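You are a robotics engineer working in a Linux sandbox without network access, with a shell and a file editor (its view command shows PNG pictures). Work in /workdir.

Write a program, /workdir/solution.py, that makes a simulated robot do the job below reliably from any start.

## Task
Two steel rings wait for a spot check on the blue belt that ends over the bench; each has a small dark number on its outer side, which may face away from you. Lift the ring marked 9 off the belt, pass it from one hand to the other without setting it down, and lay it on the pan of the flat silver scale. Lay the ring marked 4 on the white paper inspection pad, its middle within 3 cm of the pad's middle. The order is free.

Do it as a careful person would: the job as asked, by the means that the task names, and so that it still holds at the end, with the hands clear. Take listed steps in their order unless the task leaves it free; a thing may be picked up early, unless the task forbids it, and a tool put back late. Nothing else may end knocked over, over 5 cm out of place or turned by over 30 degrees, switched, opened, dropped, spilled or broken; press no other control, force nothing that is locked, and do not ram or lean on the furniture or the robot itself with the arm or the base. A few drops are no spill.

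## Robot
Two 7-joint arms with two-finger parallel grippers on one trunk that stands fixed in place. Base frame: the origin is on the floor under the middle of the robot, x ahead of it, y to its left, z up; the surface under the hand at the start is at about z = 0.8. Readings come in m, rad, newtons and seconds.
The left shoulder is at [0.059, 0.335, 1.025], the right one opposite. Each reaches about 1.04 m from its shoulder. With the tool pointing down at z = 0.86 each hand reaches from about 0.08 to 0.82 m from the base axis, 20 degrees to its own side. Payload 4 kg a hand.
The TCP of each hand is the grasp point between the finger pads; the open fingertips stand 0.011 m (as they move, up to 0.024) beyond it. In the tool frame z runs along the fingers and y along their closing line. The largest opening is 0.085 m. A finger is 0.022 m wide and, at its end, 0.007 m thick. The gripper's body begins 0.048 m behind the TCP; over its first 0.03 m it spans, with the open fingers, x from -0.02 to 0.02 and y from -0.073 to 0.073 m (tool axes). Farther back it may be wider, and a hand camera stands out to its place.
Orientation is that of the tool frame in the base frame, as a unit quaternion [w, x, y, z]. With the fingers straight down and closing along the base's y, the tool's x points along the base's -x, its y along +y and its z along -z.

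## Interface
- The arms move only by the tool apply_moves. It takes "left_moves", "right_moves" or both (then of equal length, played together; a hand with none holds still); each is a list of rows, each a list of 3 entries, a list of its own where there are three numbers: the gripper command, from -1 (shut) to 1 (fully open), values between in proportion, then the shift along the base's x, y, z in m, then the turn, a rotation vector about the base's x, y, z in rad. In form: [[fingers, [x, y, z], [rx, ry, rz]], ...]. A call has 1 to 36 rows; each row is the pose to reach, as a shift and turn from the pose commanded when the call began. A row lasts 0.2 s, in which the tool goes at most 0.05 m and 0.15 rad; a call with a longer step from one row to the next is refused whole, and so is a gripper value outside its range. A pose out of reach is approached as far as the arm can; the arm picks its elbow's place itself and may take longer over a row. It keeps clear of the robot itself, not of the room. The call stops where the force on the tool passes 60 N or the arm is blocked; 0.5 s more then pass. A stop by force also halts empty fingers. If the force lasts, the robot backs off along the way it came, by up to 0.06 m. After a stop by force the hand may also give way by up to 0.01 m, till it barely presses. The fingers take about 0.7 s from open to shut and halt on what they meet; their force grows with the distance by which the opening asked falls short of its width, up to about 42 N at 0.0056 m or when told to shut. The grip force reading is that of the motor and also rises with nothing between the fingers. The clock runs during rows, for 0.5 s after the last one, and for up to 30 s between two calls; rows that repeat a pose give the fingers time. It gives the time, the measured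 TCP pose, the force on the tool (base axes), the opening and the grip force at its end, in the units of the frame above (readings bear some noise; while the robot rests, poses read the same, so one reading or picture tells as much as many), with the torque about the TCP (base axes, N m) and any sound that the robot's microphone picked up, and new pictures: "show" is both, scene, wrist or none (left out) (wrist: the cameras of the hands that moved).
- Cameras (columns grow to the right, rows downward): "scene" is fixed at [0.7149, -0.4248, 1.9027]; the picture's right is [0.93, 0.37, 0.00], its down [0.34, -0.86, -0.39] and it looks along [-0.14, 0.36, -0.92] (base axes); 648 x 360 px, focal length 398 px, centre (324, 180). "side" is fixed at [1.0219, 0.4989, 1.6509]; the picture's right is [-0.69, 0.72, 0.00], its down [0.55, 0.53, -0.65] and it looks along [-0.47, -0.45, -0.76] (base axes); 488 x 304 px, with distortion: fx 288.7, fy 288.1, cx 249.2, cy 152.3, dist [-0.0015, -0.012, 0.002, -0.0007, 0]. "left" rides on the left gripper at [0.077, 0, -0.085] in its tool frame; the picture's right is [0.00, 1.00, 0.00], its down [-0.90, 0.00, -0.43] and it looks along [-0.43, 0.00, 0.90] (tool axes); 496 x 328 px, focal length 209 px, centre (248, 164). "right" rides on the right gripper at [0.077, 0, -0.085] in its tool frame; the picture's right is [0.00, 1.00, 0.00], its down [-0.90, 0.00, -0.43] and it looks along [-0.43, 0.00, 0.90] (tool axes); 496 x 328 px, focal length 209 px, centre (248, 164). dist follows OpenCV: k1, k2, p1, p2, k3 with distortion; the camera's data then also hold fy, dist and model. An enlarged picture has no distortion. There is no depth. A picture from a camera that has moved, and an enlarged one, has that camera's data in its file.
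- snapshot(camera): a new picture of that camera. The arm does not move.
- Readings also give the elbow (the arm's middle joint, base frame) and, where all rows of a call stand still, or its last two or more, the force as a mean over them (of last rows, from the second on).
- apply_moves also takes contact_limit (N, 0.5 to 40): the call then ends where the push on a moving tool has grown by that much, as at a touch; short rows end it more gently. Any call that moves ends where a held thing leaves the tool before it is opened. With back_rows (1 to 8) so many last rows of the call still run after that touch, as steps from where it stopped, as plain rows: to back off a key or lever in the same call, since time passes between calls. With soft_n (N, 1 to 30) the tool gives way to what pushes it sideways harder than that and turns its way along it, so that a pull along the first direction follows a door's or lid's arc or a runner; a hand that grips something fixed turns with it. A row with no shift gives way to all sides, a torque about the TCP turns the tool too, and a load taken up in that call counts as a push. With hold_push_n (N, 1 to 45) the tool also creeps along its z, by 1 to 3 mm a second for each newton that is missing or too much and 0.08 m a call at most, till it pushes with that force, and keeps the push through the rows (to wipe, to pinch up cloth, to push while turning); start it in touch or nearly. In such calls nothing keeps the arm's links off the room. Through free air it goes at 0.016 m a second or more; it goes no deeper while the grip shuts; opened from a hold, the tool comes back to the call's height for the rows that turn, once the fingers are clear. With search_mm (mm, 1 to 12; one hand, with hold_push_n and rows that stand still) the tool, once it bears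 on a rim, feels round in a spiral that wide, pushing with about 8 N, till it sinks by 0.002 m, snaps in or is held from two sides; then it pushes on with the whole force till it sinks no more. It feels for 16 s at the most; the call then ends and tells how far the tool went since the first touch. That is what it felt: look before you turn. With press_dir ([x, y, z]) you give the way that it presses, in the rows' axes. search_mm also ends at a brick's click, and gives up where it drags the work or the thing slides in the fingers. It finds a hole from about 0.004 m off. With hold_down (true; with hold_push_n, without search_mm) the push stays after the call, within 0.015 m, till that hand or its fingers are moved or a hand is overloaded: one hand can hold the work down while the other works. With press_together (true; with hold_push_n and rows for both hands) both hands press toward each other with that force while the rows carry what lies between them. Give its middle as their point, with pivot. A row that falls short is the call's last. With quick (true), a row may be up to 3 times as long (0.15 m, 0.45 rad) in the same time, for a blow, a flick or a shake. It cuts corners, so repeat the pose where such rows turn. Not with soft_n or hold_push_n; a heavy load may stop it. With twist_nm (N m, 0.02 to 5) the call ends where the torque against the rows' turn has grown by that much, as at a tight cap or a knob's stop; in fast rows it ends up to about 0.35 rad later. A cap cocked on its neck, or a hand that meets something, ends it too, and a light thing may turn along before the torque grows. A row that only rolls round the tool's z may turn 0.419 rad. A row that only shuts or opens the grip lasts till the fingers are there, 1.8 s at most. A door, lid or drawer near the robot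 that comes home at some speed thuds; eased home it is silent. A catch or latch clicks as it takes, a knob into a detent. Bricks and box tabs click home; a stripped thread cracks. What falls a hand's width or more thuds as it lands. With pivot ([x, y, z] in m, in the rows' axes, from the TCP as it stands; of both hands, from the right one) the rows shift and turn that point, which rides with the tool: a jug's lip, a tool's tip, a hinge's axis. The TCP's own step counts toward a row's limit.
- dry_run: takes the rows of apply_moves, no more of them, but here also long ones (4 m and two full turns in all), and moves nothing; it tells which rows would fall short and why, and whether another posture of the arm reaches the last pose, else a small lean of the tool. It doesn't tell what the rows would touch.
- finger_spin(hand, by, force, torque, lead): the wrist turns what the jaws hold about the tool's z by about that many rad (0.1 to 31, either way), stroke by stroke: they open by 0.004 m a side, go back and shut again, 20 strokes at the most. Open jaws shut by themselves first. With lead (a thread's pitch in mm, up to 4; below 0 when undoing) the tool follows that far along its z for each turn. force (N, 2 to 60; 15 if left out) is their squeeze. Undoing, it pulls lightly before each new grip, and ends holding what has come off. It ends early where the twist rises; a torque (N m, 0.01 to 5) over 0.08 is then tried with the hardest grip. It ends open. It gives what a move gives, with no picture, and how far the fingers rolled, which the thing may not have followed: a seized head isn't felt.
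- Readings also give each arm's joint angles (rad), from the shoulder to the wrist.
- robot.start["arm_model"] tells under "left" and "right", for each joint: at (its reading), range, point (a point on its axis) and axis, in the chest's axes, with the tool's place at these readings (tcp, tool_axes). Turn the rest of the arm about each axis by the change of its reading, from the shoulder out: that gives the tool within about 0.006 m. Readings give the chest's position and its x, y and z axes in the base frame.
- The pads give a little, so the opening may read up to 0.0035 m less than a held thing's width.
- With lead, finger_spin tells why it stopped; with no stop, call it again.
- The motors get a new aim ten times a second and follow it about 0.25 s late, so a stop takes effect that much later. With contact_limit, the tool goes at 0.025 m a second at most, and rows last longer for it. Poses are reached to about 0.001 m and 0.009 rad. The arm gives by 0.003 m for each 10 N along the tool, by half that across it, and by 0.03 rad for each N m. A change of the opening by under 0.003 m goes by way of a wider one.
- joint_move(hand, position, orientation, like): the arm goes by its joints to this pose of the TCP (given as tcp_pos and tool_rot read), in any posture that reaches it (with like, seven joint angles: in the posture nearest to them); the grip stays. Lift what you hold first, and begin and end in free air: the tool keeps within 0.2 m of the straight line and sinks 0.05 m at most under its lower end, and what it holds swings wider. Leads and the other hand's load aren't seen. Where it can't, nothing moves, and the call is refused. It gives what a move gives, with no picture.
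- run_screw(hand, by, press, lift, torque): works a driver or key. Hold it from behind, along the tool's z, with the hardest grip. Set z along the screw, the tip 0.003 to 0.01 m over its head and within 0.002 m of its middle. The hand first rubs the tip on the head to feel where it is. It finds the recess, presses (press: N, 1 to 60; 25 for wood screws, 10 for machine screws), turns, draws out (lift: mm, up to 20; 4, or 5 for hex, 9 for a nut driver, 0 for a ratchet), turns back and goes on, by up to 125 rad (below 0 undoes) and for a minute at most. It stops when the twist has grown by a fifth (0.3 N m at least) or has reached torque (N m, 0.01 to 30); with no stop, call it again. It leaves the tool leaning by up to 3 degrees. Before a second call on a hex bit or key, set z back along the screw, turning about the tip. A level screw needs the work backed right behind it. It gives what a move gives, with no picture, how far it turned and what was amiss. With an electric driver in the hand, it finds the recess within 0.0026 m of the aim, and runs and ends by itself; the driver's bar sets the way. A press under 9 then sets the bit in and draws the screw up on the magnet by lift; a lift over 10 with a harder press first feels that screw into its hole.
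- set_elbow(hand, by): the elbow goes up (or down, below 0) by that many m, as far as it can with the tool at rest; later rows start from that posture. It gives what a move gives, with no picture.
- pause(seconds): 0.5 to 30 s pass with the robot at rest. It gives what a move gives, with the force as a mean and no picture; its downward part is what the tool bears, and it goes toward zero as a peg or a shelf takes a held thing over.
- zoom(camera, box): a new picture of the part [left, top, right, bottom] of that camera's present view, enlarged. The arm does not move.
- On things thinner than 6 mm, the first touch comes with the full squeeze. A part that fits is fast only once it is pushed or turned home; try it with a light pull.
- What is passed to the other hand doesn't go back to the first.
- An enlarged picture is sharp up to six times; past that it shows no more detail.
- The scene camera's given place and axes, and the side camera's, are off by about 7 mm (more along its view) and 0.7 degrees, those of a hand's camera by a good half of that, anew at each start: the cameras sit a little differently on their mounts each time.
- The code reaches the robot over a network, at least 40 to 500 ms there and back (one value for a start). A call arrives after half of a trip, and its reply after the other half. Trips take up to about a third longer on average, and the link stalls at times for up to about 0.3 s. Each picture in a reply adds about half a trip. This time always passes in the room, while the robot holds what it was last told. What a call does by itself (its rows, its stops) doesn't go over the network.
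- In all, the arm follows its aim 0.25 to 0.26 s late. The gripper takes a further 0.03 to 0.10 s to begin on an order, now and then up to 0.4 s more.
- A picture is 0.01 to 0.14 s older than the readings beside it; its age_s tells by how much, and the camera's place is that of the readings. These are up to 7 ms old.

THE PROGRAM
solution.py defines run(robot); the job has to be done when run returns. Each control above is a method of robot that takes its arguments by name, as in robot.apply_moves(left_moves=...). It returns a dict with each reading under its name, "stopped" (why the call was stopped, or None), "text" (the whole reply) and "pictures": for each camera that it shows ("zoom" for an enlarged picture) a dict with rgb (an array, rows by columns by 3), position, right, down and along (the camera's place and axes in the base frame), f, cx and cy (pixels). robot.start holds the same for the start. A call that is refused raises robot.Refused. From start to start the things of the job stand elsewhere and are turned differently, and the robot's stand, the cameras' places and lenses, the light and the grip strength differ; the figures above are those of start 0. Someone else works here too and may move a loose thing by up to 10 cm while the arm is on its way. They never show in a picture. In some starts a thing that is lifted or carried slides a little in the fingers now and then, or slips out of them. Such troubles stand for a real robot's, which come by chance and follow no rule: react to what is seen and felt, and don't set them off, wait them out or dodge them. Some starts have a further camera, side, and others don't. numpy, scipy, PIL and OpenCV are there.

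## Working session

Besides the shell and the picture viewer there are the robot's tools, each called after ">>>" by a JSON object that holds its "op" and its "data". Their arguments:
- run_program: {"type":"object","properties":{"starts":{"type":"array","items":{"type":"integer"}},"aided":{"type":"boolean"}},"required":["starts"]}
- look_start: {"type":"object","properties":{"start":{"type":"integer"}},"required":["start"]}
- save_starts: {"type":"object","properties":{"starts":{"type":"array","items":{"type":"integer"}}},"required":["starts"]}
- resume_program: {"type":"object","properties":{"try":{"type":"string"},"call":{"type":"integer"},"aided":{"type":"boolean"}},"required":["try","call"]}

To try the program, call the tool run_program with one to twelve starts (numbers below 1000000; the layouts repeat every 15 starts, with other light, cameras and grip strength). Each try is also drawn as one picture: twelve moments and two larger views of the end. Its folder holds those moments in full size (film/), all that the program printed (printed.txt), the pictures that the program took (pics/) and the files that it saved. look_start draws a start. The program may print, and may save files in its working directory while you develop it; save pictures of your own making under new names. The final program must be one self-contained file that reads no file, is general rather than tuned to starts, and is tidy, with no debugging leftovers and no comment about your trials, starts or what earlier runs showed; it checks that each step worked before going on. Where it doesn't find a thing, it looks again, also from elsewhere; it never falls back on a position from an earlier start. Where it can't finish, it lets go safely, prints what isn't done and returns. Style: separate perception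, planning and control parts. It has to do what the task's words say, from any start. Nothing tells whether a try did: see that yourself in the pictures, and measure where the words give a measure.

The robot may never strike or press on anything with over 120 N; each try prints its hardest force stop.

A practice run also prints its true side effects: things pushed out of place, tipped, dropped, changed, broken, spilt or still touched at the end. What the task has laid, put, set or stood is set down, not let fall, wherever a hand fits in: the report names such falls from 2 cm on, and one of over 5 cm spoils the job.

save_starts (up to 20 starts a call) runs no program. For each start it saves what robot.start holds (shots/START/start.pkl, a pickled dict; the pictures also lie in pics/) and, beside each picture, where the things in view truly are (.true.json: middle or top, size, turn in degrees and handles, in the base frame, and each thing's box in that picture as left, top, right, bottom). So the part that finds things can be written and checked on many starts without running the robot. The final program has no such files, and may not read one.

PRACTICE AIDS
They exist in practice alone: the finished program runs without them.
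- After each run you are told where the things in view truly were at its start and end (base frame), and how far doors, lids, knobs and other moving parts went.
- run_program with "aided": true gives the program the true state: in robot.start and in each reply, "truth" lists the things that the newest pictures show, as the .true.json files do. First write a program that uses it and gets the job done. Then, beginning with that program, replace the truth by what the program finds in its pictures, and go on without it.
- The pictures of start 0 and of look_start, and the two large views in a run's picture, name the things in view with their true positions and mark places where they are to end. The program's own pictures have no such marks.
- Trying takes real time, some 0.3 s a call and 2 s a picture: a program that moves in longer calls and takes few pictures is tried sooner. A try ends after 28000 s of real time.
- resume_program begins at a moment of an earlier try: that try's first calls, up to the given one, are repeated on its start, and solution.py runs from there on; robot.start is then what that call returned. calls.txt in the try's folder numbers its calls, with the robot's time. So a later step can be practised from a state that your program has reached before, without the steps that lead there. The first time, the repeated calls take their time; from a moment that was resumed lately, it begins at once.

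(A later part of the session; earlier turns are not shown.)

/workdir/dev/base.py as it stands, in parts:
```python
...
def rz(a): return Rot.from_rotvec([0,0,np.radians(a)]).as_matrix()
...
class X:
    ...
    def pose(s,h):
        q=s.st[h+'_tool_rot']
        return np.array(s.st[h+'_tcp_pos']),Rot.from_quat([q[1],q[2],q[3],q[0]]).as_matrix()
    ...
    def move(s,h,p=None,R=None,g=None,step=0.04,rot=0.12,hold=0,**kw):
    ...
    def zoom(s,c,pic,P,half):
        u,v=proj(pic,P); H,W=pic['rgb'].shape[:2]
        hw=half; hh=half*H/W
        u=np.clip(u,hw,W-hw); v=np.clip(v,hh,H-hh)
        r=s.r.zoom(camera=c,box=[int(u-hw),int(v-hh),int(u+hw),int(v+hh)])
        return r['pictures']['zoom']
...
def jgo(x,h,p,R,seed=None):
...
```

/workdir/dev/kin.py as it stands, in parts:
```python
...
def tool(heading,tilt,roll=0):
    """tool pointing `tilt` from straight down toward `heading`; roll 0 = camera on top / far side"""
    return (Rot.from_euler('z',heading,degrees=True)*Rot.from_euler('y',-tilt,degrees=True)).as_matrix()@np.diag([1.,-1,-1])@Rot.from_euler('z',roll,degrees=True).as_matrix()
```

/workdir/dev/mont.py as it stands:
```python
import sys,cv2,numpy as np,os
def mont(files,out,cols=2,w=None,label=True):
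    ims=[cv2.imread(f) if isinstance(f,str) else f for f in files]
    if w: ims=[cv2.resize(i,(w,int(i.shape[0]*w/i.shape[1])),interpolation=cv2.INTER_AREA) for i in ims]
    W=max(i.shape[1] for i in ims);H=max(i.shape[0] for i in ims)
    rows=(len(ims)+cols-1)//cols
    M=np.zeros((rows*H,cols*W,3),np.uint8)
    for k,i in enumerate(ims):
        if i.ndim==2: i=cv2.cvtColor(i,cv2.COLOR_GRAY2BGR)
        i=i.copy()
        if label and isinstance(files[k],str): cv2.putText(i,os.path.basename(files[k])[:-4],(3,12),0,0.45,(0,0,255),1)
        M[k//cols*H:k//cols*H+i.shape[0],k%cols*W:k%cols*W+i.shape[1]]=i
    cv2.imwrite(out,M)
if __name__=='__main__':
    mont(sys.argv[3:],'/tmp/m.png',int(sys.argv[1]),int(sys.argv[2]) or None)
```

>>> {"op": "run_program", "data": {"starts": [4], "aided": true}}

```text
start 4: the program ran to its end; ended at 65 s after 27 calls; force stops 0; side effects: none; picture: runs/003_start4/film.png
truly, at the start (base frame, m): steel ring middle [0.959, 0.276, 0.893], turned 24.0 degrees; bench scale pan top [0.408, -0.32, 0.818], turned -90.0 degrees; steel ring middle [0.574, 0.306, 0.893], turned -135.0 degrees; inspection pad middle [0.454, 0.034, 0.804], turned 167.0 degrees; height gauge lever middle [0.648, -0.193, 0.938], turned to -0.0 degrees (shut 0.0, open 60.0); gauge platen middle [0.65, -0.15, 0.838], slid to -0.0 (shut 0.0, open 0.055); height gauge middle [0.67, -0.15, 0.905], turned -90.0 degrees; bench scale middle [0.39, -0.32, 0.809], turned -90.0 degrees; height gauge zero button middle [0.735, -0.105, 0.839], slid to -0.0 (shut 0.0, open 0.004); rubber stamp middle [0.67, -0.295, 0.839], turned -90.0 degrees; bench scale tare button middle [0.304, -0.375, 0.819], slid to -0.0 (shut 0.0, open 0.002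)
truly, at the end (base frame, m): steel ring middle [0.959, 0.276, 0.893], turned 24.0 degrees; bench scale pan top [0.408, -0.32, 0.818], turned -90.0 degrees; steel ring middle [0.574, 0.306, 0.893], turned -135.0 degrees; inspection pad middle [0.454, 0.034, 0.804], turned 167.0 degrees; height gauge lever middle [0.648, -0.193, 0.938], turned to -0.0 degrees (shut 0.0, open 60.0); gauge platen middle [0.65, -0.15, 0.838], slid to -0.0 (shut 0.0, open 0.055); height gauge middle [0.67, -0.15, 0.905], turned -90.0 degrees; bench scale middle [0.39, -0.32, 0.809], turned -90.0 degrees; rubber stamp middle [0.67, -0.295, 0.839], turned -90.0 degrees; height gauge zero button middle [0.735, -0.105, 0.839], slid to -0.0 (shut 0.0, open 0.004); bench scale tare button middle [0.304, -0.375, 0.819], slid to -0.0 (shut 0.0, open 0.002)
truly, parts that move: height gauge lever turns from 0 (shut) to 60 (open) degrees: -0 at the start, -0 to -0 on the way, -0 at the end; gauge platen slides from 0 (shut) to 55 (open) mm: -0 at the start, -0 to -0 on the way, -0 at the end; height gauge zero button slides from 0 (shut) to 4 (open) mm: -0 at the start, -0 to -0 on the way, -0 at the end; bench scale tare button slides from 0 (shut) to 2 (open) mm: -0 at the start, -0 to -0 on the way, -0 at the end
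jgo left [0.45 0.25 1.1 ] err [ 0.      0.     -0.0002] rot 0.0032 stop None q [0.084, 0.209, -0.147, 1.452, 0.028, 1.484, 1.339] want [ 0.13  0.21 -0.09  1.45  0.02  1.48  1.35] t 5.3
jgo left [0.5249 0.3343 1.0254] err [ 0.0003  0.0003 -0.0003] rot 0.0027 stop None q [-0.278, 0.133, 0.021, 1.988, -0.716, 0.705, 1.302] want [-0.27  0.13  0.03  1.99 -0.72  0.71  1.31] t 8.6
jgo left [0.5249 0.4409 0.9902] err [-0.      0.     -0.0001] rot 0.0038 stop None q [-0.927, 0.824, -0.19, 1.529, -0.918, 1.545, 2.388] want [-0.91  0.82 -0.16  1.53 -0.93  1.56  2.39] t 14.1
no ik [0.4605 0.326  0.9793] 0.3238007066004152 [0.0862 0.3891 1.4406]
jgo left [0.5022 0.1817 0.9902] err [-0.0005 -0.0005  0.0001] rot 0.0044 stop None q [1.126, 0.771, 0.304, 1.669, 0.923, 1.417, -2.391] want [ 1.1   0.77  0.27  1.66  0.93  1.43 -2.4 ] t 30.1
jgo right [ 0.45 -0.15  1.15] err [-0.0002  0.0004 -0.0001] rot 0.004 stop None q [0.375, 0.284, -0.08, 1.192, 0.021, 1.667, 1.122] want [ 0.41  0.28 -0.02  1.19  0.01  1.67  1.14] t 36.3
jgo left [0.5  0.2  1.05] err [-0.0002 -0.0001  0.0005] rot 0.0072 stop None q [0.349, 0.363, 0.091, 1.393, -0.03, 1.388, 1.307] want [ 0.37  0.36  0.13  1.4  -0.05  1.38  1.33] t 48.1
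refused it found no way there; nothing moved
jgo left [0.5  0.2  1.05] err [-0.0002 -0.0001  0.0003] rot 0.0072 stop None q [0.349, 0.363, 0.091, 1.395, -0.03, 1.388, 1.307] want [ 0.33  0.36  0.07  1.4  -0.02  1.38  1.31] t 49.5
jgo left [0.5  0.2  1.05] err [0.0003 0.0001 0.0002] rot 0.006 stop None q [0.408, 0.365, 0.188, 1.398, -0.072, 1.388, -0.216] want [ 0.41  0.36  0.19  1.4  -0.07  1.39 -0.22] t 55.8
jgo left [0.5  0.2  1.05] err [0.     0.     0.0001] rot 0.0063 stop None q [0.466, 0.361, 0.269, 1.407, -0.096, 1.382, -1.765] want [ 0.45  0.36  0.25  1.4  -0.09  1.39 -1.77] t 62.0
move left [0.5    0.2    1.0501] err [ 0.0001 -0.0001  0.    ] rot 0.0042 stop None q [0.468, 0.361, 0.269, 1.405, -0.096, 1.382, -1.77] F [0.4, -0.4, 0.1] M [0.02, 0.03, 0.03] w 0.0299 0.1 t 65.0
```

```bash
cd /workdir/runs/003_start4/pics; ls *.png; python3 ../../../dev/mont.py 3 0 $(ls *.png | grep -v 000_ | head -9)
```

```text
000_left.png
000_right.png
000_scene.png
000_side.png
004_left.png
005_zoom.png
006_zoom.png
009_left.png
010_zoom.png
011_zoom.png
014_left.png
015_zoom.png
016_zoom.png
023_right.png
024_zoom.png
027_right.png
028_zoom.png
031_right.png
032_zoom.png
034_zoom.png
```

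View /tmp/m.png

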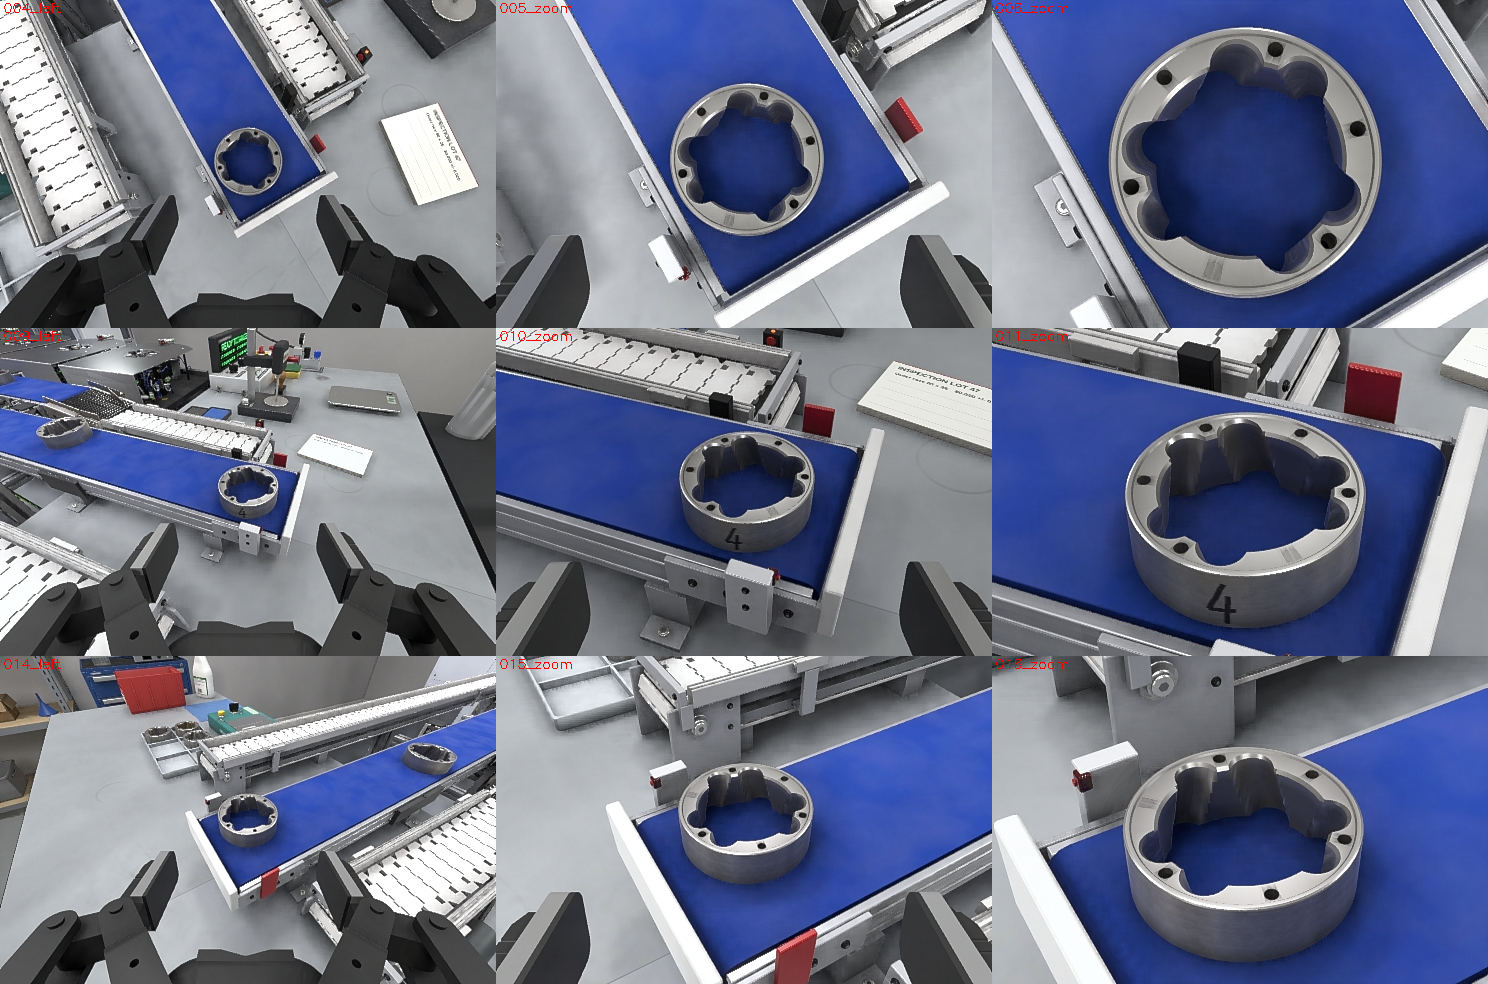

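```bash
cd /workdir; cat > dev/io_.py <<'E'
import json,cv2,numpy as np
def load(f):
    f=f[:-4] if f.endswith('.png') else f
    d=json.load(open(f+'.json')); d={k:(np.array(v) if isinstance(v,list) else v) for k,v in d.items()}
    d['rgb']=cv2.imread(f+'.png')[:,:,::-1].copy(); return d
def ray(p,u,v):
    d=p['along']+p['right']*(u-p['cx'])/p['f']+p['down']*(v-p['cy'])/p['f']; return d/np.linalg.norm(d)
def tri(obs):
    A=np.zeros((3,3));b=np.zeros(3)
    for p,u,v in obs:
        d=ray(p,u,v);M=np.eye(3)-np.outer(d,d);A+=M;b+=M@p['position']
    return np.linalg.solve(A,b)
E
cat > /tmp/t.py <<'E'
import sys; sys.path.insert(0,'/workdir/dev')
from io_ import *
np.set_printoptions(precision=4,suppress=True)
d='/workdir/runs/003_start4/pics/'
a,b,c=load(d+'005_zoom'),load(d+'010_zoom'),load(d+'015_zoom')
print('stop right end top',tri([(a,943-496,189),(b,877-496,431-328)]))
print('stop left end top',tri([(b,828-496,597-328),(c,613-496,806-656)]))
print('sensor top',tri([(a,664-496,250),(b,749-496,568-328),(c,668-496,767-656)]))
print('red top',tri([(a,910-496,113),(b,820-496,408-328),(c,795-496,933-656)]))
print('ring top',tri([(a,747-496,160),(b,747-496,477-328),(c,746-496,808-656)]))
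print('black top',tri([(a,838-496,3),(b,722-496,397-328)]))
E
python3 /tmp/t.py; cd runs/003_start4/pics; python3 ../../../dev/mont.py 3 0 023_right.png 024_zoom.png 028_zoom.png
```

```text
stop right end top [0.5106 0.2228 0.8954]
stop left end top [0.5108 0.3592 0.8926]
sensor top [0.5524 0.3632 0.9036]
red top [0.5518 0.2212 0.9048]
ring top [0.5738 0.3047 0.9051]
black top [0.6286 0.2123 0.8893]
```

View /tmp/m.png

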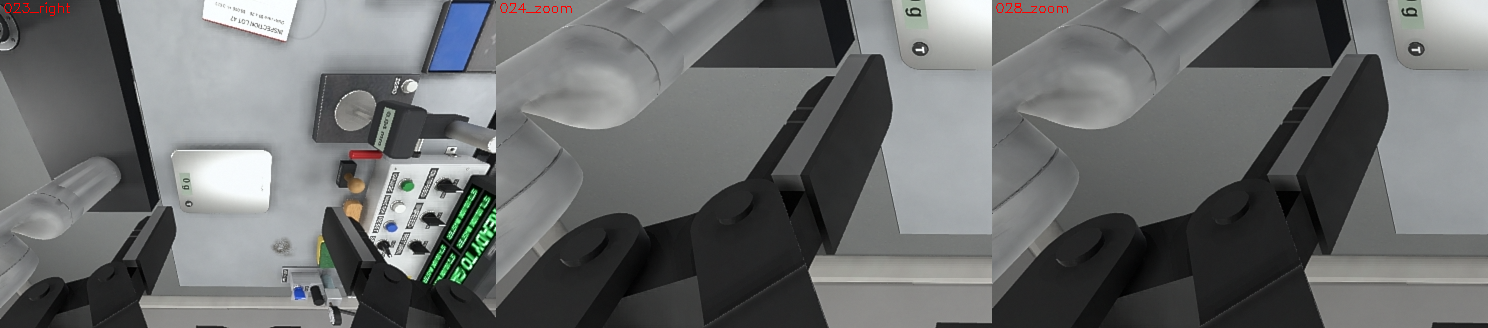

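```bash
cd /workdir; cat > dev/e3.py <<'E'
def run(robot):
    x=X(robot)
    rings=sorted([t for t in robot.start['truth'] if t['name']=='steel ring'],key=lambda t:t['centre'][0])
    sc=robot.start['pictures']['scene']
    jgo(x,'right',[0.35,-0.4,1.15],tool(180,0))
    jgo(x,'left',[0.45,0.25,1.1],tool(-90,0))
    P=np.array([0.80,-0.05,1.2])
    for roll,g in ((0,1),(90,1),(90,-0.3),(0,-0.3),(0,-0.75)):
        R=tool(-30,90,roll)
        if jgo(x,'left',P,R):
            x.move('left',g=g,hold=4)
            z=x.zoom('scene',sc,P-R[:,2]*0.09,130)
            pickle.dump((x.pose('left'),z),open(f'g{roll}_{g}.pkl','wb'))
    c=np.array(rings[0]['centre']); yaw=rings[0]['yaw']
    x.move('left',g=-0.2)
    for a in range(-60,61,15):
        # closing direction radial at azimuth a+90
        R=tool(a,0); rad=rz(a)@np.array([0,1.,0])
        t=[t for t in x.r.snapshot(camera='scene')['truth'] if t['name']=='steel ring']
        t=min(t,key=lambda t:t['centre'][0]); c=np.array(t['centre'])
        p=c+rad*0.035
        if a==-60: jgo(x,'left',p+[0,0,0.08],R)
        else: x.move('left',p+[0,0,0.05],R,g=-0.2)
        x.move('left',p+[0,0,0.012],R,contact_limit=5)
        r=x.move('left',g=-1,hold=5)
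        print('PINCH az-yaw',(a+90-t['yaw'])%120,'width',r['left_width'],r['left_grasp_force'],t)
        x.move('left',g=-0.2,hold=3)
        x.move('left',p+[0,0,0.05],R)
E
cat dev/kin.py dev/base.py dev/e3.py > solution.py
```

```text
(no output)
```

>>> {"op": "run_program", "data": {"starts": [10], "aided": true}}

```text
start 10: the program ran to its end; ended at 137 s after 72 calls; force stops 6, the hardest at 67 N; side effects: none; picture: runs/004_start10/film.png
truly, at the start (base frame, m): steel ring middle [0.815, 0.298, 0.893], turned 152.0 degrees; bench scale pan top [0.408, -0.32, 0.818], turned -90.0 degrees; steel ring middle [0.655, 0.291, 0.893], turned -43.0 degrees; inspection pad middle [0.506, 0.045, 0.804], turned 25.0 degrees; height gauge lever middle [0.648, -0.193, 0.938], turned to -0.0 degrees (shut 0.0, open 60.0); gauge platen middle [0.65, -0.15, 0.838], slid to -0.0 (shut 0.0, open 0.055); height gauge middle [0.67, -0.15, 0.905], turned -90.0 degrees; bench scale middle [0.39, -0.32, 0.809], turned -90.0 degrees; height gauge zero button middle [0.735, -0.105, 0.839], slid to -0.0 (shut 0.0, open 0.004); rubber stamp middle [0.67, -0.295, 0.839], turned -90.0 degrees; bench scale tare button middle [0.304, -0.375, 0.819], slid to -0.0 (shut 0.0, open 0.002); gauge start button middle [0.775, -0.295, 0.864], slid to -0.0 (shut 0.0, open 0.004)
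truly, at the end (base frame, m): steel ring middle [0.815, 0.298, 0.893], turned 152.0 degrees; bench scale pan top [0.408, -0.32, 0.818], turned -90.0 degrees; steel ring middle [0.659, 0.291, 0.893], turned -39.0 degrees; inspection pad middle [0.506, 0.045, 0.804], turned 25.0 degrees; steel ring middle [0.558, 0.844, 0.818], turned -89.0 degrees; steel ring middle [0.652, 0.843, 0.818], turned -39.0 degrees; parts tray middle [0.605, 0.75, 0.809], turned -90.0 degrees; steel ring middle [0.652, 0.75, 0.818], turned -22.0 degrees; demagnetiser pulse button middle [0.768, 0.818, 0.856], slid to -0.0 (shut 0.0, open 0.004); demagnetiser switch middle [0.822, 0.83, 0.862], turned to 0.0 degrees (shut 0.0, open 60.0); bench scale tare button middle [0.304, -0.375, 0.819], slid to -0.0 (shut 0.0, open 0.002); bench scale middle [0.39, -0.32, 0.809], turned -90.0 degrees; wiping cloth middle [0.837, 1.033, 0.801], its own corners [[0.723, 1.142, 0.802], [0.725, 0.925, 0.802], [0.945, 0.927, 0.801], [0.942, 1.144, 0.802]], 100% lying open; height gauge lever middle [0.648, -0.193, 0.938], turned to -0.0 degrees (shut 0.0, open 60.0)
truly, parts that move: height gauge lever turns from 0 (shut) to 60 (open) degrees: -0 at the start, -0 to -0 on the way, -0 at the end; gauge platen slides from 0 (shut) to 55 (open) mm: -0 at the start, -0 to -0 on the way, -0 at the end; height gauge zero button slides from 0 (shut) to 4 (open) mm: -0 at the start, -0 to -0 on the way, -0 at the end; bench scale tare button slides from 0 (shut) to 2 (open) mm: -0 at the start, -0 to -0 on the way, -0 at the end; gauge start button slides from 0 (shut) to 4 (open) mm: -0 at the start, -0 to -0 on the way, -0 at the end; outfeed belt switch turns from 0 (shut) to 60 (open) degrees: 0 at the start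, 0 to 0 on the way, 0 at the end; ramp roller turns from 0 (shut) to 360 (open) degrees: 0 at the start, 0 to 0 on the way, 0 at the end; ramp roller turns from 0 (shut) to 360 (open) degrees: 0 at the start, 0 to 0 on the way, 0 at the end
6, -0.06, 0.07] w 0.054 1.1 t 120.7
move left [0.5343 0.8677 0.83  ] err [ 0.1298 -0.2888  0.0731] rot 0.8281 stop stopped in row 1 (left hand): the force on the tool changed by as much as was asked; the commanded pose now lies on the row's line, as far along as the tool got q [-0.572, 1.103, 0.279, 0.658, -0.803, 1.649, 0.564] F [0.1, -1.6, 4.0] M [-0.06, -0.05, 0.0] w 0.0348 2.4 t 121.5
move left [0.6641 0.5789 0.9031] err [ 0.0012 -0.0052  0.0051] rot 0.0184 stop None q [-0.569, 1.103, 0.276, 0.648, -0.801, 1.663, 0.564] F [-2.3, -9.1, 10.1] M [-0.1, -0.21, -0.5] w 0.0198 35.4 t 123.8
PINCH az-yaw 105.0 width 0.0198 35.4 {'name': 'steel ring', 'centre': [0.559, 0.843, 0.818], 'size': [0.08, 0.08, 0.026], 'yaw': -90.0, 'tilt': 0, 'foot_top_z': [0.805, 0.831]}
move left [0.6653 0.5737 0.9082] err [-0.0001  0.0004 -0.0003] rot 0.0077 stop None q [-0.567, 1.098, 0.276, 0.654, -0.799, 1.658, 0.562] F [-0.5, -0.8, -0.8] M [-0.01, 0.01, 0.0] w 0.0341 0.1 t 125.9
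move left [0.5343 0.8677 0.868 ] err [ 0.0004  0.0069 -0.0087] rot 0.025 stop None q [-0.84, 1.351, 0.564, 0.038, -0.552, 1.752, 0.054] F [-0.3, -0.1, 0.1] M [0.01, 0.02, -0.01] w 0.0341 0.2 t 128.6
move left [0.5287 0.8605 0.868 ] err [-0.001  -0.0005  0.0004] rot 0.0063 stop None q [-0.749, 1.211, 0.625, 0.389, -0.583, 1.607, -0.07] F [0.2, 0.2, -0.1] M [0.01, 0.02, 0.03] w 0.0341 0.1 t 129.9
move left [0.5287 0.8605 0.83  ] err [-0.0003  0.0006  0.011 ] rot 0.0027 stop stopped in row 1 (left hand): the force on the tool changed by as much as was asked; the commanded pose now lies on the row's line, as far along as the tool got q [-0.738, 1.232, 0.616, 0.435, -0.579, 1.55, -0.065] F [-0.7, -1.1, 0.8] M [0.04, 0.02, 0.02] w 0.0341 0.3 t 132.2
move left [0.5284 0.8611 0.841 ] err [0.0001 0.     0.0013] rot 0.0028 stop None q [-0.74, 1.232, 0.618, 0.429, -0.578, 1.553, -0.066] F [-0.1, 0.9, 1.0] M [-0.01, 0.13, -0.01] w 0.0125 35.4 t 134.5
PINCH az-yaw 0.0 width 0.0125 35.4 {'name': 'steel ring', 'centre': [0.559, 0.843, 0.818], 'size': [0.08, 0.08, 0.026], 'yaw': -90.0, 'tilt': 0, 'foot_top_z': [0.805, 0.831]}
move left [0.5285 0.8611 0.8423] err [ 0.     -0.0001 -0.0002] rot 0.0 stop None q [-0.738, 1.232, 0.618, 0.431, -0.578, 1.553, -0.066] F [0.3, -1.1, 0.2] M [-0.03, 0.02, 0.01] w 0.0339 0.0 t 136.3
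move left [0.5287 0.8605 0.868 ] err [-0.001  -0.0004 -0.0018] rot 0.0027 stop None q [-0.75, 1.216, 0.614, 0.382, -0.572, 1.609, -0.082] F [0.0, 0.3, -0.8] M [-0.02, -0.02, 0.01] w 0.0339 0.0 t 137.2
```

```bash
cd /workdir/runs/004_start10; ls . pics; grep -E "PINCH|jgo|no ik|refused" printed.txt | cut -c1-200; cd pics; python3 ../../../dev/mont.py 2 0 $(ls *zoom.png | head -6)
```

```text
.:
calls.txt
film
film.png
g0_-0.3.pkl
g0_-0.75.pkl
g0_1.pkl
g90_-0.3.pkl
g90_1.pkl
pics
printed.txt
solution.py

pics:
000_left.json
000_left.png
000_right.json
000_right.png
000_scene.json
000_scene.png
000_side.json
000_side.png
007_zoom.json
007_zoom.png
011_zoom.json
011_zoom.png
015_zoom.json
015_zoom.png
019_zoom.json
019_zoom.png
022_zoom.json
022_zoom.png
025_scene.json
025_scene.png
033_scene.json
033_scene.png
040_scene.json
040_scene.png
047_scene.json
047_scene.png
054_scene.json
054_scene.png
061_scene.json
061_scene.png
068_scene.json
068_scene.png
075_scene.json
075_scene.png
082_scene.json
082_scene.png
jgo right [ 0.35 -0.4   1.15] err [0.0001 0.0005 0.0002] rot 0.0049 stop None q [0.295, -0.056, 0.499, 1.574, 0.03, 1.62, -2.936] want [ 0.33 -0.06  0.53  1.58  0.03  1.62 -2.94] t 16.5
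jgo left [0.45 0.25 1.1 ] err [ 0.0002  0.0003 -0.0006] rot 0.0035 stop None q [-0.145, 0.234, -0.447, 1.443, 0.099, 1.487, 1.274] want [-0.12  0.23 -0.42  1.44  0.09  1.49  1.28] t 21.3
jgo left [ 0.8  -0.05  1.2 ] err [-0.0001  0.0002  0.0003] rot 0.0044 stop None q [0.305, 0.661, -0.232, 1.457, 0.065, -0.531, 0.082] want [ 0.31  0.66 -0.23  1.46  0.07 -0.53  0.08] t 28.0
jgo left [ 0.8  -0.05  1.2 ] err [-0.0007 -0.0005  0.    ] rot 0.0035 stop None q [0.531, 0.644, 0.147, 1.47, 0.211, -0.557, 1.3] want [ 0.51  0.64  0.11  1.47  0.2  -0.55  1.34] t 34.4
jgo left [ 0.8  -0.05  1.2 ] err [-0.0003 -0.0001 -0.0001] rot 0.0033 stop None q [0.494, 0.644, 0.087, 1.466, 0.188, -0.552, 1.353] want [ 0.48  0.64  0.07  1.47  0.18 -0.55  1.38] t 37.3
jgo left [ 0.8  -0.05  1.2 ] err [-0.0004 -0.0004  0.    ] rot 0.0019 stop None q [0.382, 0.649, -0.103, 1.461, 0.119, -0.536, -0.038] want [ 0.4   0.65 -0.08  1.46  0.13 -0.54 -0.06] t 44.8
jgo left [ 0.8  -0.05  1.2 ] err [-0.0003 -0.0003 -0.0002] rot 0.0028 stop None q [0.44, 0.644, -0.005, 1.463, 0.157, -0.541, -0.129] want [ 0.45  0.64  0.01  1.46  0.16 -0.54 -0.15] t 47.8
jgo left [0.6853 0.3085 0.973 ] err [0.0004 0.     0.    ] rot 0.0049 stop None q [-0.021, 0.843, -0.147, 0.81, 0.108, 1.494, 0.958] want [-0.01  0.84 -0.13  0.81  0.1   1.5   0.97] t 58.1
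PINCH az-yaw 73.0 width 0.0118 36.0 {'name': 'steel ring', 'centre': [0.655, 0.291, 0.893], 'size': [0.08, 0.08, 0.026], 'yaw': -43.0, 'tilt': 0, 'foot_top_z': [0.88, 0.906]}
PINCH az-yaw 86.0 width 0.0118 35.7 {'name': 'steel ring', 'centre': [0.657, 0.29, 0.893], 'size': [0.08, 0.08, 0.026], 'yaw': -41.0, 'tilt': 0, 'foot_top_z': [0.88, 0.906]}
PINCH az-yaw 101.0 width 0.0119 35.7 {'name': 'steel ring', 'centre': [0.657, 0.29, 0.893], 'size': [0.08, 0.08, 0.026], 'yaw': -41.0, 'tilt': 0, 'foot_top_z': [0.88, 0.906]}
PINCH az-yaw 97.0 width 0.0352 22.3 {'name': 'steel ring', 'centre': [0.652, 0.75, 0.818], 'size': [0.08, 0.08, 0.026], 'yaw': -22.0, 'tilt': 0, 'foot_top_z': [0.805, 0.831]}
PINCH az-yaw 60.0 width 0.0255 36.0 {'name': 'steel ring', 'centre': [0.559, 0.843, 0.818], 'size': [0.08, 0.08, 0.026], 'yaw': -90.0, 'tilt': 0, 'foot_top_z': [0.805, 0.831]}
PINCH az-yaw 75.0 width 0.0232 35.9 {'name': 'steel ring', 'centre': [0.559, 0.843, 0.818], 'size': [0.08, 0.08, 0.026], 'yaw': -90.0, 'tilt': 0, 'foot_top_z': [0.805, 0.831]}
PINCH az-yaw 90.0 width 0.0177 35.4 {'name': 'steel ring', 'centre': [0.559, 0.843, 0.818], 'size': [0.08, 0.08, 0.026], 'yaw': -90.0, 'tilt': 0, 'foot_top_z': [0.805, 0.831]}
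PINCH az-yaw 105.0 width 0.0198 35.4 {'name': 'steel ring', 'centre': [0.559, 0.843, 0.818], 'size': [0.08, 0.08, 0.026], 'yaw': -90.0, 'tilt': 0, 'foot_top_z': [0.805, 0.831]}
PINCH az-yaw 0.0 width 0.0125 35.4 {'name': 'steel ring', 'centre': [0.559, 0.843, 0.818], 'size': [0.08, 0.08, 0.026], 'yaw': -90.0, 'tilt': 0, 'foot_top_z': [0.805, 0.831]}
```

View /tmp/m.png

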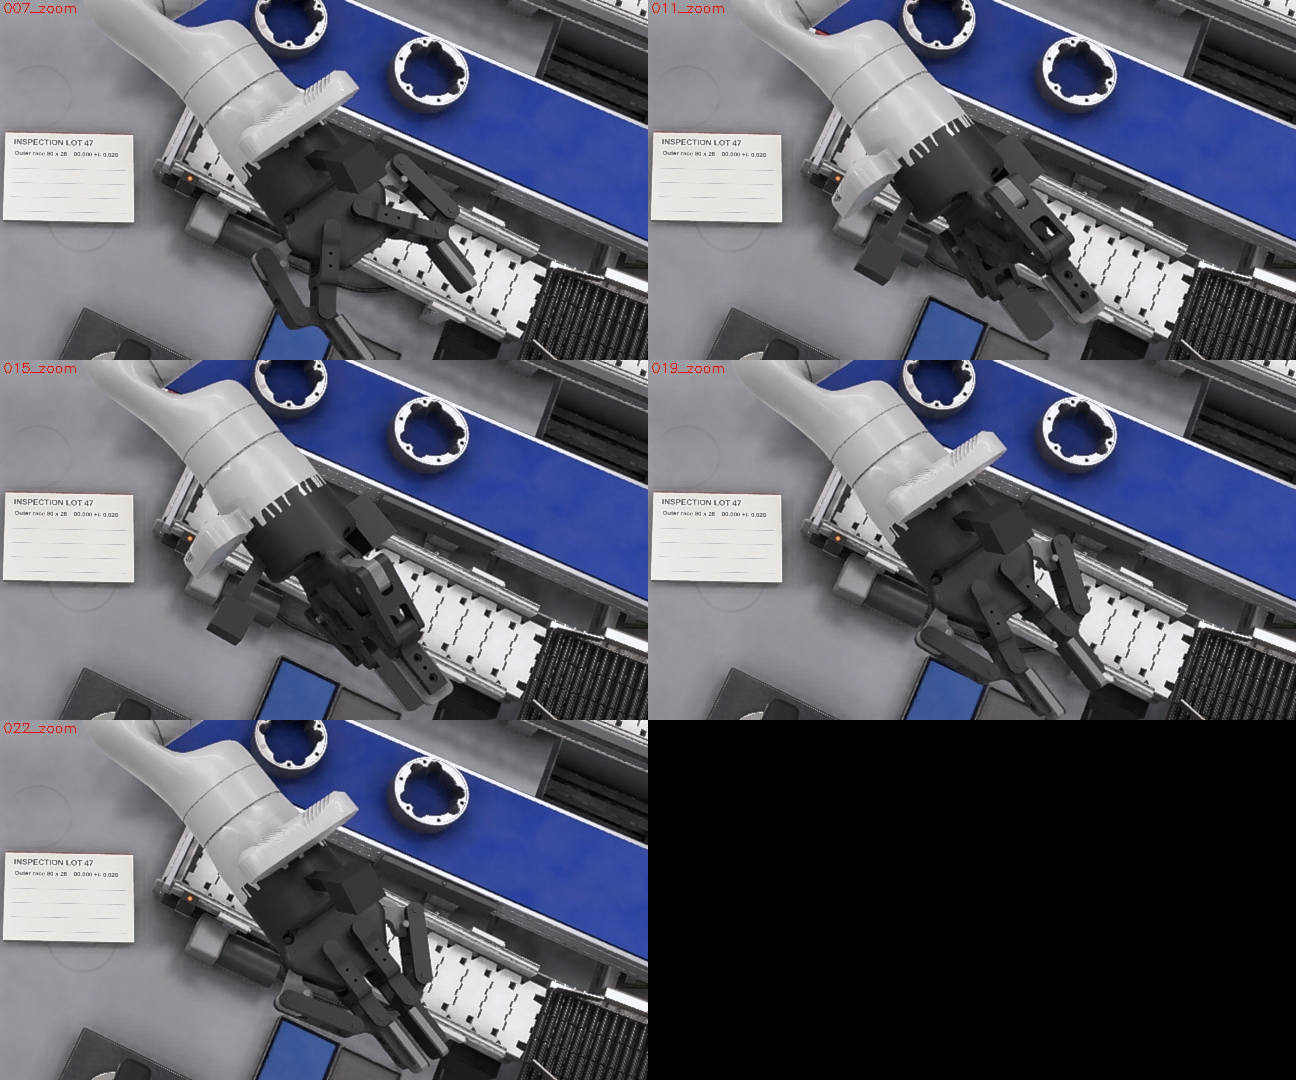

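```bash
cd /workdir; cat > /tmp/t.py <<'E'
import sys; sys.path.insert(0,'/workdir/dev')
import pickle,numpy as np,cv2
out=[]
for f,ax in (('g90_1',0),('g0_1',1),('g0_-0.3',1)):
    (p,R),z=pickle.load(open(f'runs/004_start10/{f}.pkl','rb'))
    zs=np.arange(0.04,-0.22,-0.0004); a=np.arange(-0.11,0.11,0.0004)
    A,Z=np.meshgrid(a,zs)
    P=p+A[...,None]*R[:,ax]+Z[...,None]*R[:,2]
    d=P-z['position'];w=d@z['along'];u=z['cx']+z['f']*(d@z['right'])/w;v=z['cy']+z['f']*(d@z['down'])/w
    im=cv2.remap(z['rgb'][:,:,::-1].copy(),u.astype('f4'),v.astype('f4'),cv2.INTER_CUBIC)
    im=(255*(im/255.)**0.6).astype('u1')
    for k in np.arange(-0.1,0.11,0.02):
        c=int((k+0.11)/0.0004); cv2.line(im,(c,0),(c,im.shape[0]),(0,200,0) if abs(k)>1e-6 else (0,0,255),1); cv2.putText(im,'%d'%round(k*1000),(c+1,12),0,0.4,(0,0,255))
    for k in np.arange(0.02,-0.22,-0.02):
        c=int((0.04-k)/0.0004); cv2.line(im,(0,c),(im.shape[1],c),(0,200,0) if abs(k)>1e-6 else (0,0,255),1); cv2.putText(im,'%d'%round(k*1000),(1,c-2),0,0.4,(0,0,255))
    out.append(im); print(R.T@(z['position']-p))
cv2.imwrite('/tmp/m.png',np.hstack(out))
E
python3 /tmp/t.py
```

```text
[ 0.28653661 -0.69408971 -0.05097292]
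[ 0.69360531  0.2876012  -0.05197275]
[ 0.69536941  0.28361007 -0.0506276 ]
```

View /tmp/m.png

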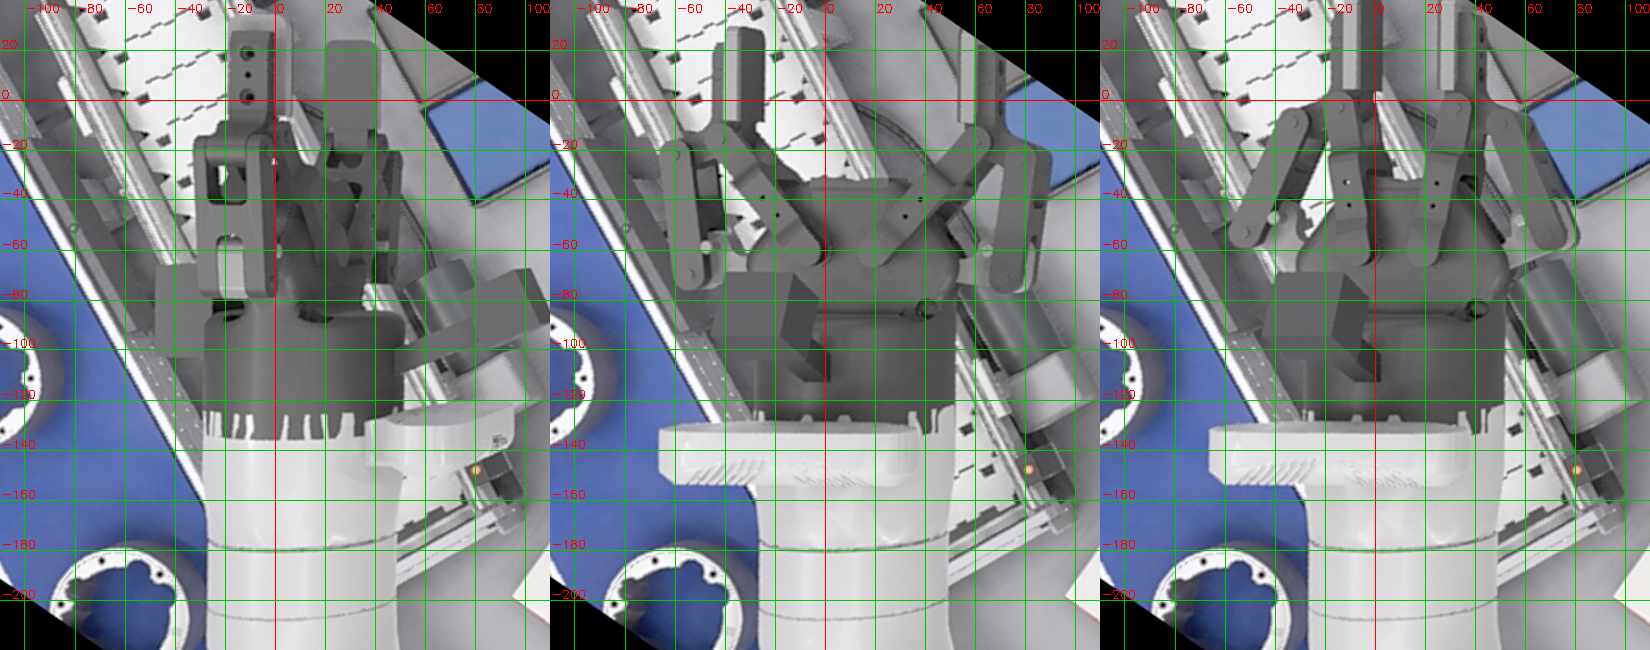

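```bash
cd /workdir; cat > /tmp/t.py <<'E'
import sys; sys.path.insert(0,'/workdir/dev')
from io_ import *
z=load('runs/004_start10/pics/011_zoom'); s=load('runs/004_start10/pics/000_scene')
k=z['f']/s['f']
M=np.array([[k,0,z['cx']-k*s['cx']],[0,k,z['cy']-k*s['cy']]])
w=cv2.warpAffine(s['rgb'],M,(648,360),flags=cv2.INTER_CUBIC)
o=np.hstack([cv2.resize(i[80:300,200:460],None,fx=2,fy=2,interpolation=cv2.INTER_CUBIC) for i in (z['rgb'],w)])
cv2.imwrite('/tmp/m.png',o[:,:,::-1])
E
python3 /tmp/t.py
```

```text
(no output)
```

View /tmp/m.png

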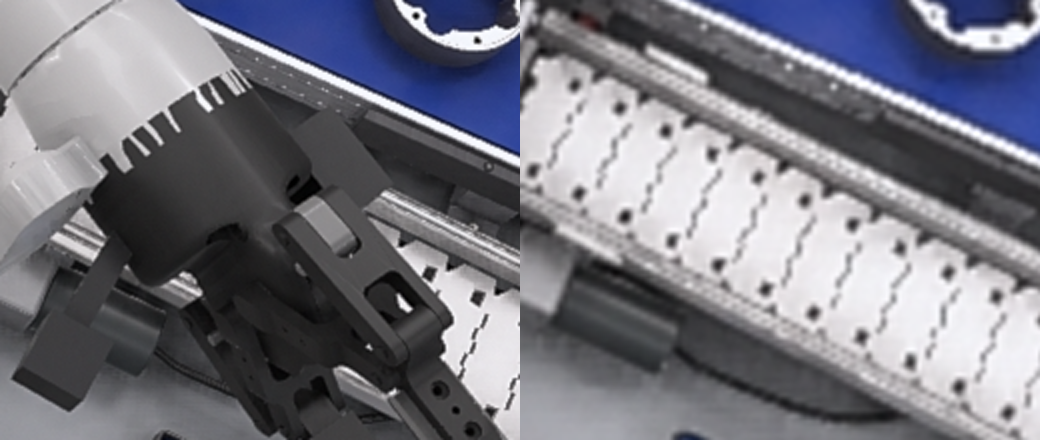

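```bash
cd /workdir; cat > dev/geom.py <<'E'
import numpy as np
from scipy.spatial import cKDTree
from kin import *
def box(x,y,z,s=0.004):
    g=[np.linspace(a,b,max(2,int((b-a)/s)+1)) for a,b in (x,y,z)]
    return np.stack(np.meshgrid(*g),-1).reshape(-1,3)
def hand(w):
    tip=0.024-0.013*(w/0.085)**2.2
    P=[]
    for s in (1,-1):
        m=np.array([1,s,1])
        P.append(box((-.011,.011),(w/2,w/2+.008),(tip-.02,tip))*m)
        P.append(box((-.011,.011),(w/2,w/2+.013),(tip-.04,tip-.02))*m)
        for t in np.linspace(0,1,12):
            y=(w/2+0.030)*(1-t)+0.072*t; z=(tip-0.043)*(1-t)+(-0.068-0.02*w/0.085)*t
            P.append(box((-.0175,.0175),(y-.02,y),(z-.003,z+.003))*m)
    P.append(box((-.02,.02),(-.02,.02),(-.06,-.048)))
    P.append(box((-.03,.03),(-.042,.042),(-.095,-.066)))
    a=np.linspace(0,6.28,48)
    for z in np.arange(-0.095,-0.33,-0.006): P.append(np.c_[0.04*np.cos(a),0.04*np.sin(a),np.full(48,z)])
    P.append(box((0.066,0.102),(-.015,.015),(-.114,-.079)))
    P.append(box((0.04,0.07),(-.008,.008),(-.12,-.10)))
    P.append(box((0.038,0.076),(-.046,.046),(-.166,-.14)))
    P.append(box((-.06,-.03),(-.021,.021),(-.115,-.076)))
    return np.vstack(P)
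if __name__=='__main__':
    HL=hand(0.085); HR=hand(0.034)
    for th in (35,45,50,55):
        RL=tool(0,th); T=cKDTree(HL@RL.T+[-0.003,0,0.011])
        for al in (-20,0,20):
            row=[]
            for cam in (0,180):
                for lean in (0,15,25,35,45):
                    RR=tool(al+90,lean,cam)
                    tipdepth=0.022*np.cos(np.radians(lean))+0.011*np.sin(np.radians(lean))
                    c=np.array([0.035*np.cos(np.radians(al)),0.035*np.sin(np.radians(al)),-0.013+0.005+tipdepth])
                    c=c-RR[:,2]*[1,1,0]*0.008
                    row.append(T.query(HR@RR.T+c)[0].min()*1000)
            print(th,al,np.round(row))
E
cd dev; python3 geom.py
```

```text
35 -20 [0. 0. 0. 0. 0. 0. 0. 0. 0. 0.]
35 0 [0. 0. 0. 0. 0. 0. 0. 0. 0. 1.]
35 20 [0. 0. 1. 0. 0. 0. 0. 0. 1. 1.]
45 -20 [1. 0. 0. 0. 1. 0. 0. 0. 0. 1.]
45 0 [1. 0. 0. 1. 0. 1. 0. 0. 1. 0.]
45 20 [0. 0. 4. 3. 1. 1. 0. 1. 3. 1.]
50 -20 [1. 1. 0. 0. 0. 1. 1. 0. 0. 0.]
50 0 [0. 1. 0. 0. 0. 0. 2. 0. 0. 0.]
50 20 [1. 4. 8. 5. 2. 1. 4. 8. 5. 2.]
55 -20 [2. 1. 1. 0. 0. 3. 1. 1. 0. 0.]
55 0 [4. 7. 6. 2. 0. 4. 7. 6. 2. 0.]
55 20 [ 3. 10. 10.  6.  2.  2. 10. 10.  6.  2.]
```

```bash
cd /workdir/dev; cat > /tmp/t.py <<'E'
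import sys; sys.path.insert(0,'/workdir/dev')
from geom import *
np.set_printoptions(linewidth=200)
def pinch(al,side,lean,cam=0):
    RR=tool(al-90*side,lean,cam); l=np.radians(lean)
    depth=0.022*np.cos(l)+0.011*np.sin(l); d=0.02
    fwd=0.022*np.sin(l)-0.011*np.cos(l)
    hd=np.radians(al-90*side); h=np.array([np.cos(hd),np.sin(hd),0])
    back=min(d*np.tan(l),0.04); ahead=min(d/np.tan(l+1e-6),0.022/np.cos(l)-back+1) if lean>0 else .022
    if d>0.022*np.sin(l): ahead=0.022/np.cos(l)-back
    mid=fwd+(ahead-back)/2
    return RR,0.033*np.array([np.cos(np.radians(al)),np.sin(np.radians(al)),0])+[0,0,0.013-d+depth]-h*mid
HL=hand(0.085); HR=hand(0.032)
print('OD')
for th in (40,45,50,55):
    RL=tool(0,th); T=cKDTree(HL@RL.T+[-0.003,0,0.011])
    for al in (30,40,50,60):
        row=[]
        for cam in (0,180):
            for lean in (10,20,30,40,50):
                RR,c=pinch(al,-1,lean,cam); row.append(T.query(HR@RR.T+c)[0].min()*1000)
        print(th,al,np.round(row))
print('pinch')
for th in (25,35,45,55):
    RL,c=pinch(90,1,th); T=cKDTree(HR@RL.T+c)
    for al in (-90,-70,-50,-30):
        row=[]
        for cam in (0,180):
            for lean in (10,20,30,40,50):
                RR,c=pinch(al,1,lean,cam); row.append(T.query(HR@RR.T+c)[0].min()*1000)
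        print(th,al,np.round(row))
E
python3 /tmp/t.py
```

```text
OD
40 30 [0. 1. 1. 1. 0. 0. 1. 0. 2. 2.]
40 40 [1. 1. 1. 0. 1. 0. 0. 0. 2. 6.]
40 50 [0. 1. 1. 0. 1. 0. 1. 0. 3. 3.]
40 60 [1. 0. 1. 1. 1. 1. 0. 0. 2. 1.]
45 30 [0. 1. 2. 2. 2. 0. 0. 1. 5. 2.]
45 40 [ 1.  1.  2.  2.  2.  1.  1.  0. 10.  6.]
45 50 [1. 2. 0. 1. 2. 1. 0. 1. 6. 3.]
45 60 [1. 2. 1. 2. 1. 0. 1. 1. 2. 2.]
50 30 [ 1.  7.  9.  6.  3.  1.  3. 10.  6.  3.]
50 40 [ 1.  9.  7.  7.  5.  1.  2.  9. 10.  5.]
50 50 [ 1. 10.  5.  5.  4.  1.  1.  8.  7.  4.]
50 60 [1. 3. 2. 1. 2. 1. 1. 2. 1. 2.]
55 30 [ 7. 11. 11.  6.  3.  7. 11. 11.  6.  3.]
55 40 [ 7. 13. 14. 10.  5.  7. 10. 14. 10.  5.]
55 50 [ 6. 10.  9.  7.  5.  7.  7.  9.  7.  5.]
55 60 [3. 3. 3. 1. 1. 3. 3. 3. 1. 1.]
pinch
25 -90 [0. 1. 0. 1. 2. 0. 1. 0. 1. 2.]
25 -70 [0. 0. 0. 0. 1. 0. 0. 0. 0. 1.]
25 -50 [0. 0. 0. 1. 1. 0. 1. 0. 1. 0.]
25 -30 [0. 0. 0. 0. 0. 0. 0. 0. 1. 0.]
35 -90 [0. 0. 1. 2. 5. 0. 0. 1. 2. 5.]
35 -70 [0. 0. 1. 2. 3. 0. 1. 1. 2. 3.]
35 -50 [0. 1. 1. 1. 2. 0. 1. 1. 1. 2.]
35 -30 [0. 0. 0. 1. 0. 0. 0. 1. 1. 0.]
45 -90 [1. 1. 2. 5. 8. 1. 1. 2. 5. 8.]
45 -70 [1. 0. 1. 2. 6. 1. 0. 1. 2. 6.]
45 -50 [0. 1. 1. 2. 2. 0. 1. 1. 2. 2.]
45 -30 [1. 0. 1. 0. 1. 1. 0. 1. 0. 1.]
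55 -90 [1. 3. 4. 8. 5. 1. 3. 4. 8. 5.]
55 -70 [1. 1. 2. 6. 3. 1. 1. 2. 6. 3.]
55 -50 [1. 1. 1. 2. 2. 1. 1. 1. 2. 2.]
55 -30 [0. 1. 1. 1. 1. 0. 1. 1. 1. 1.]
```

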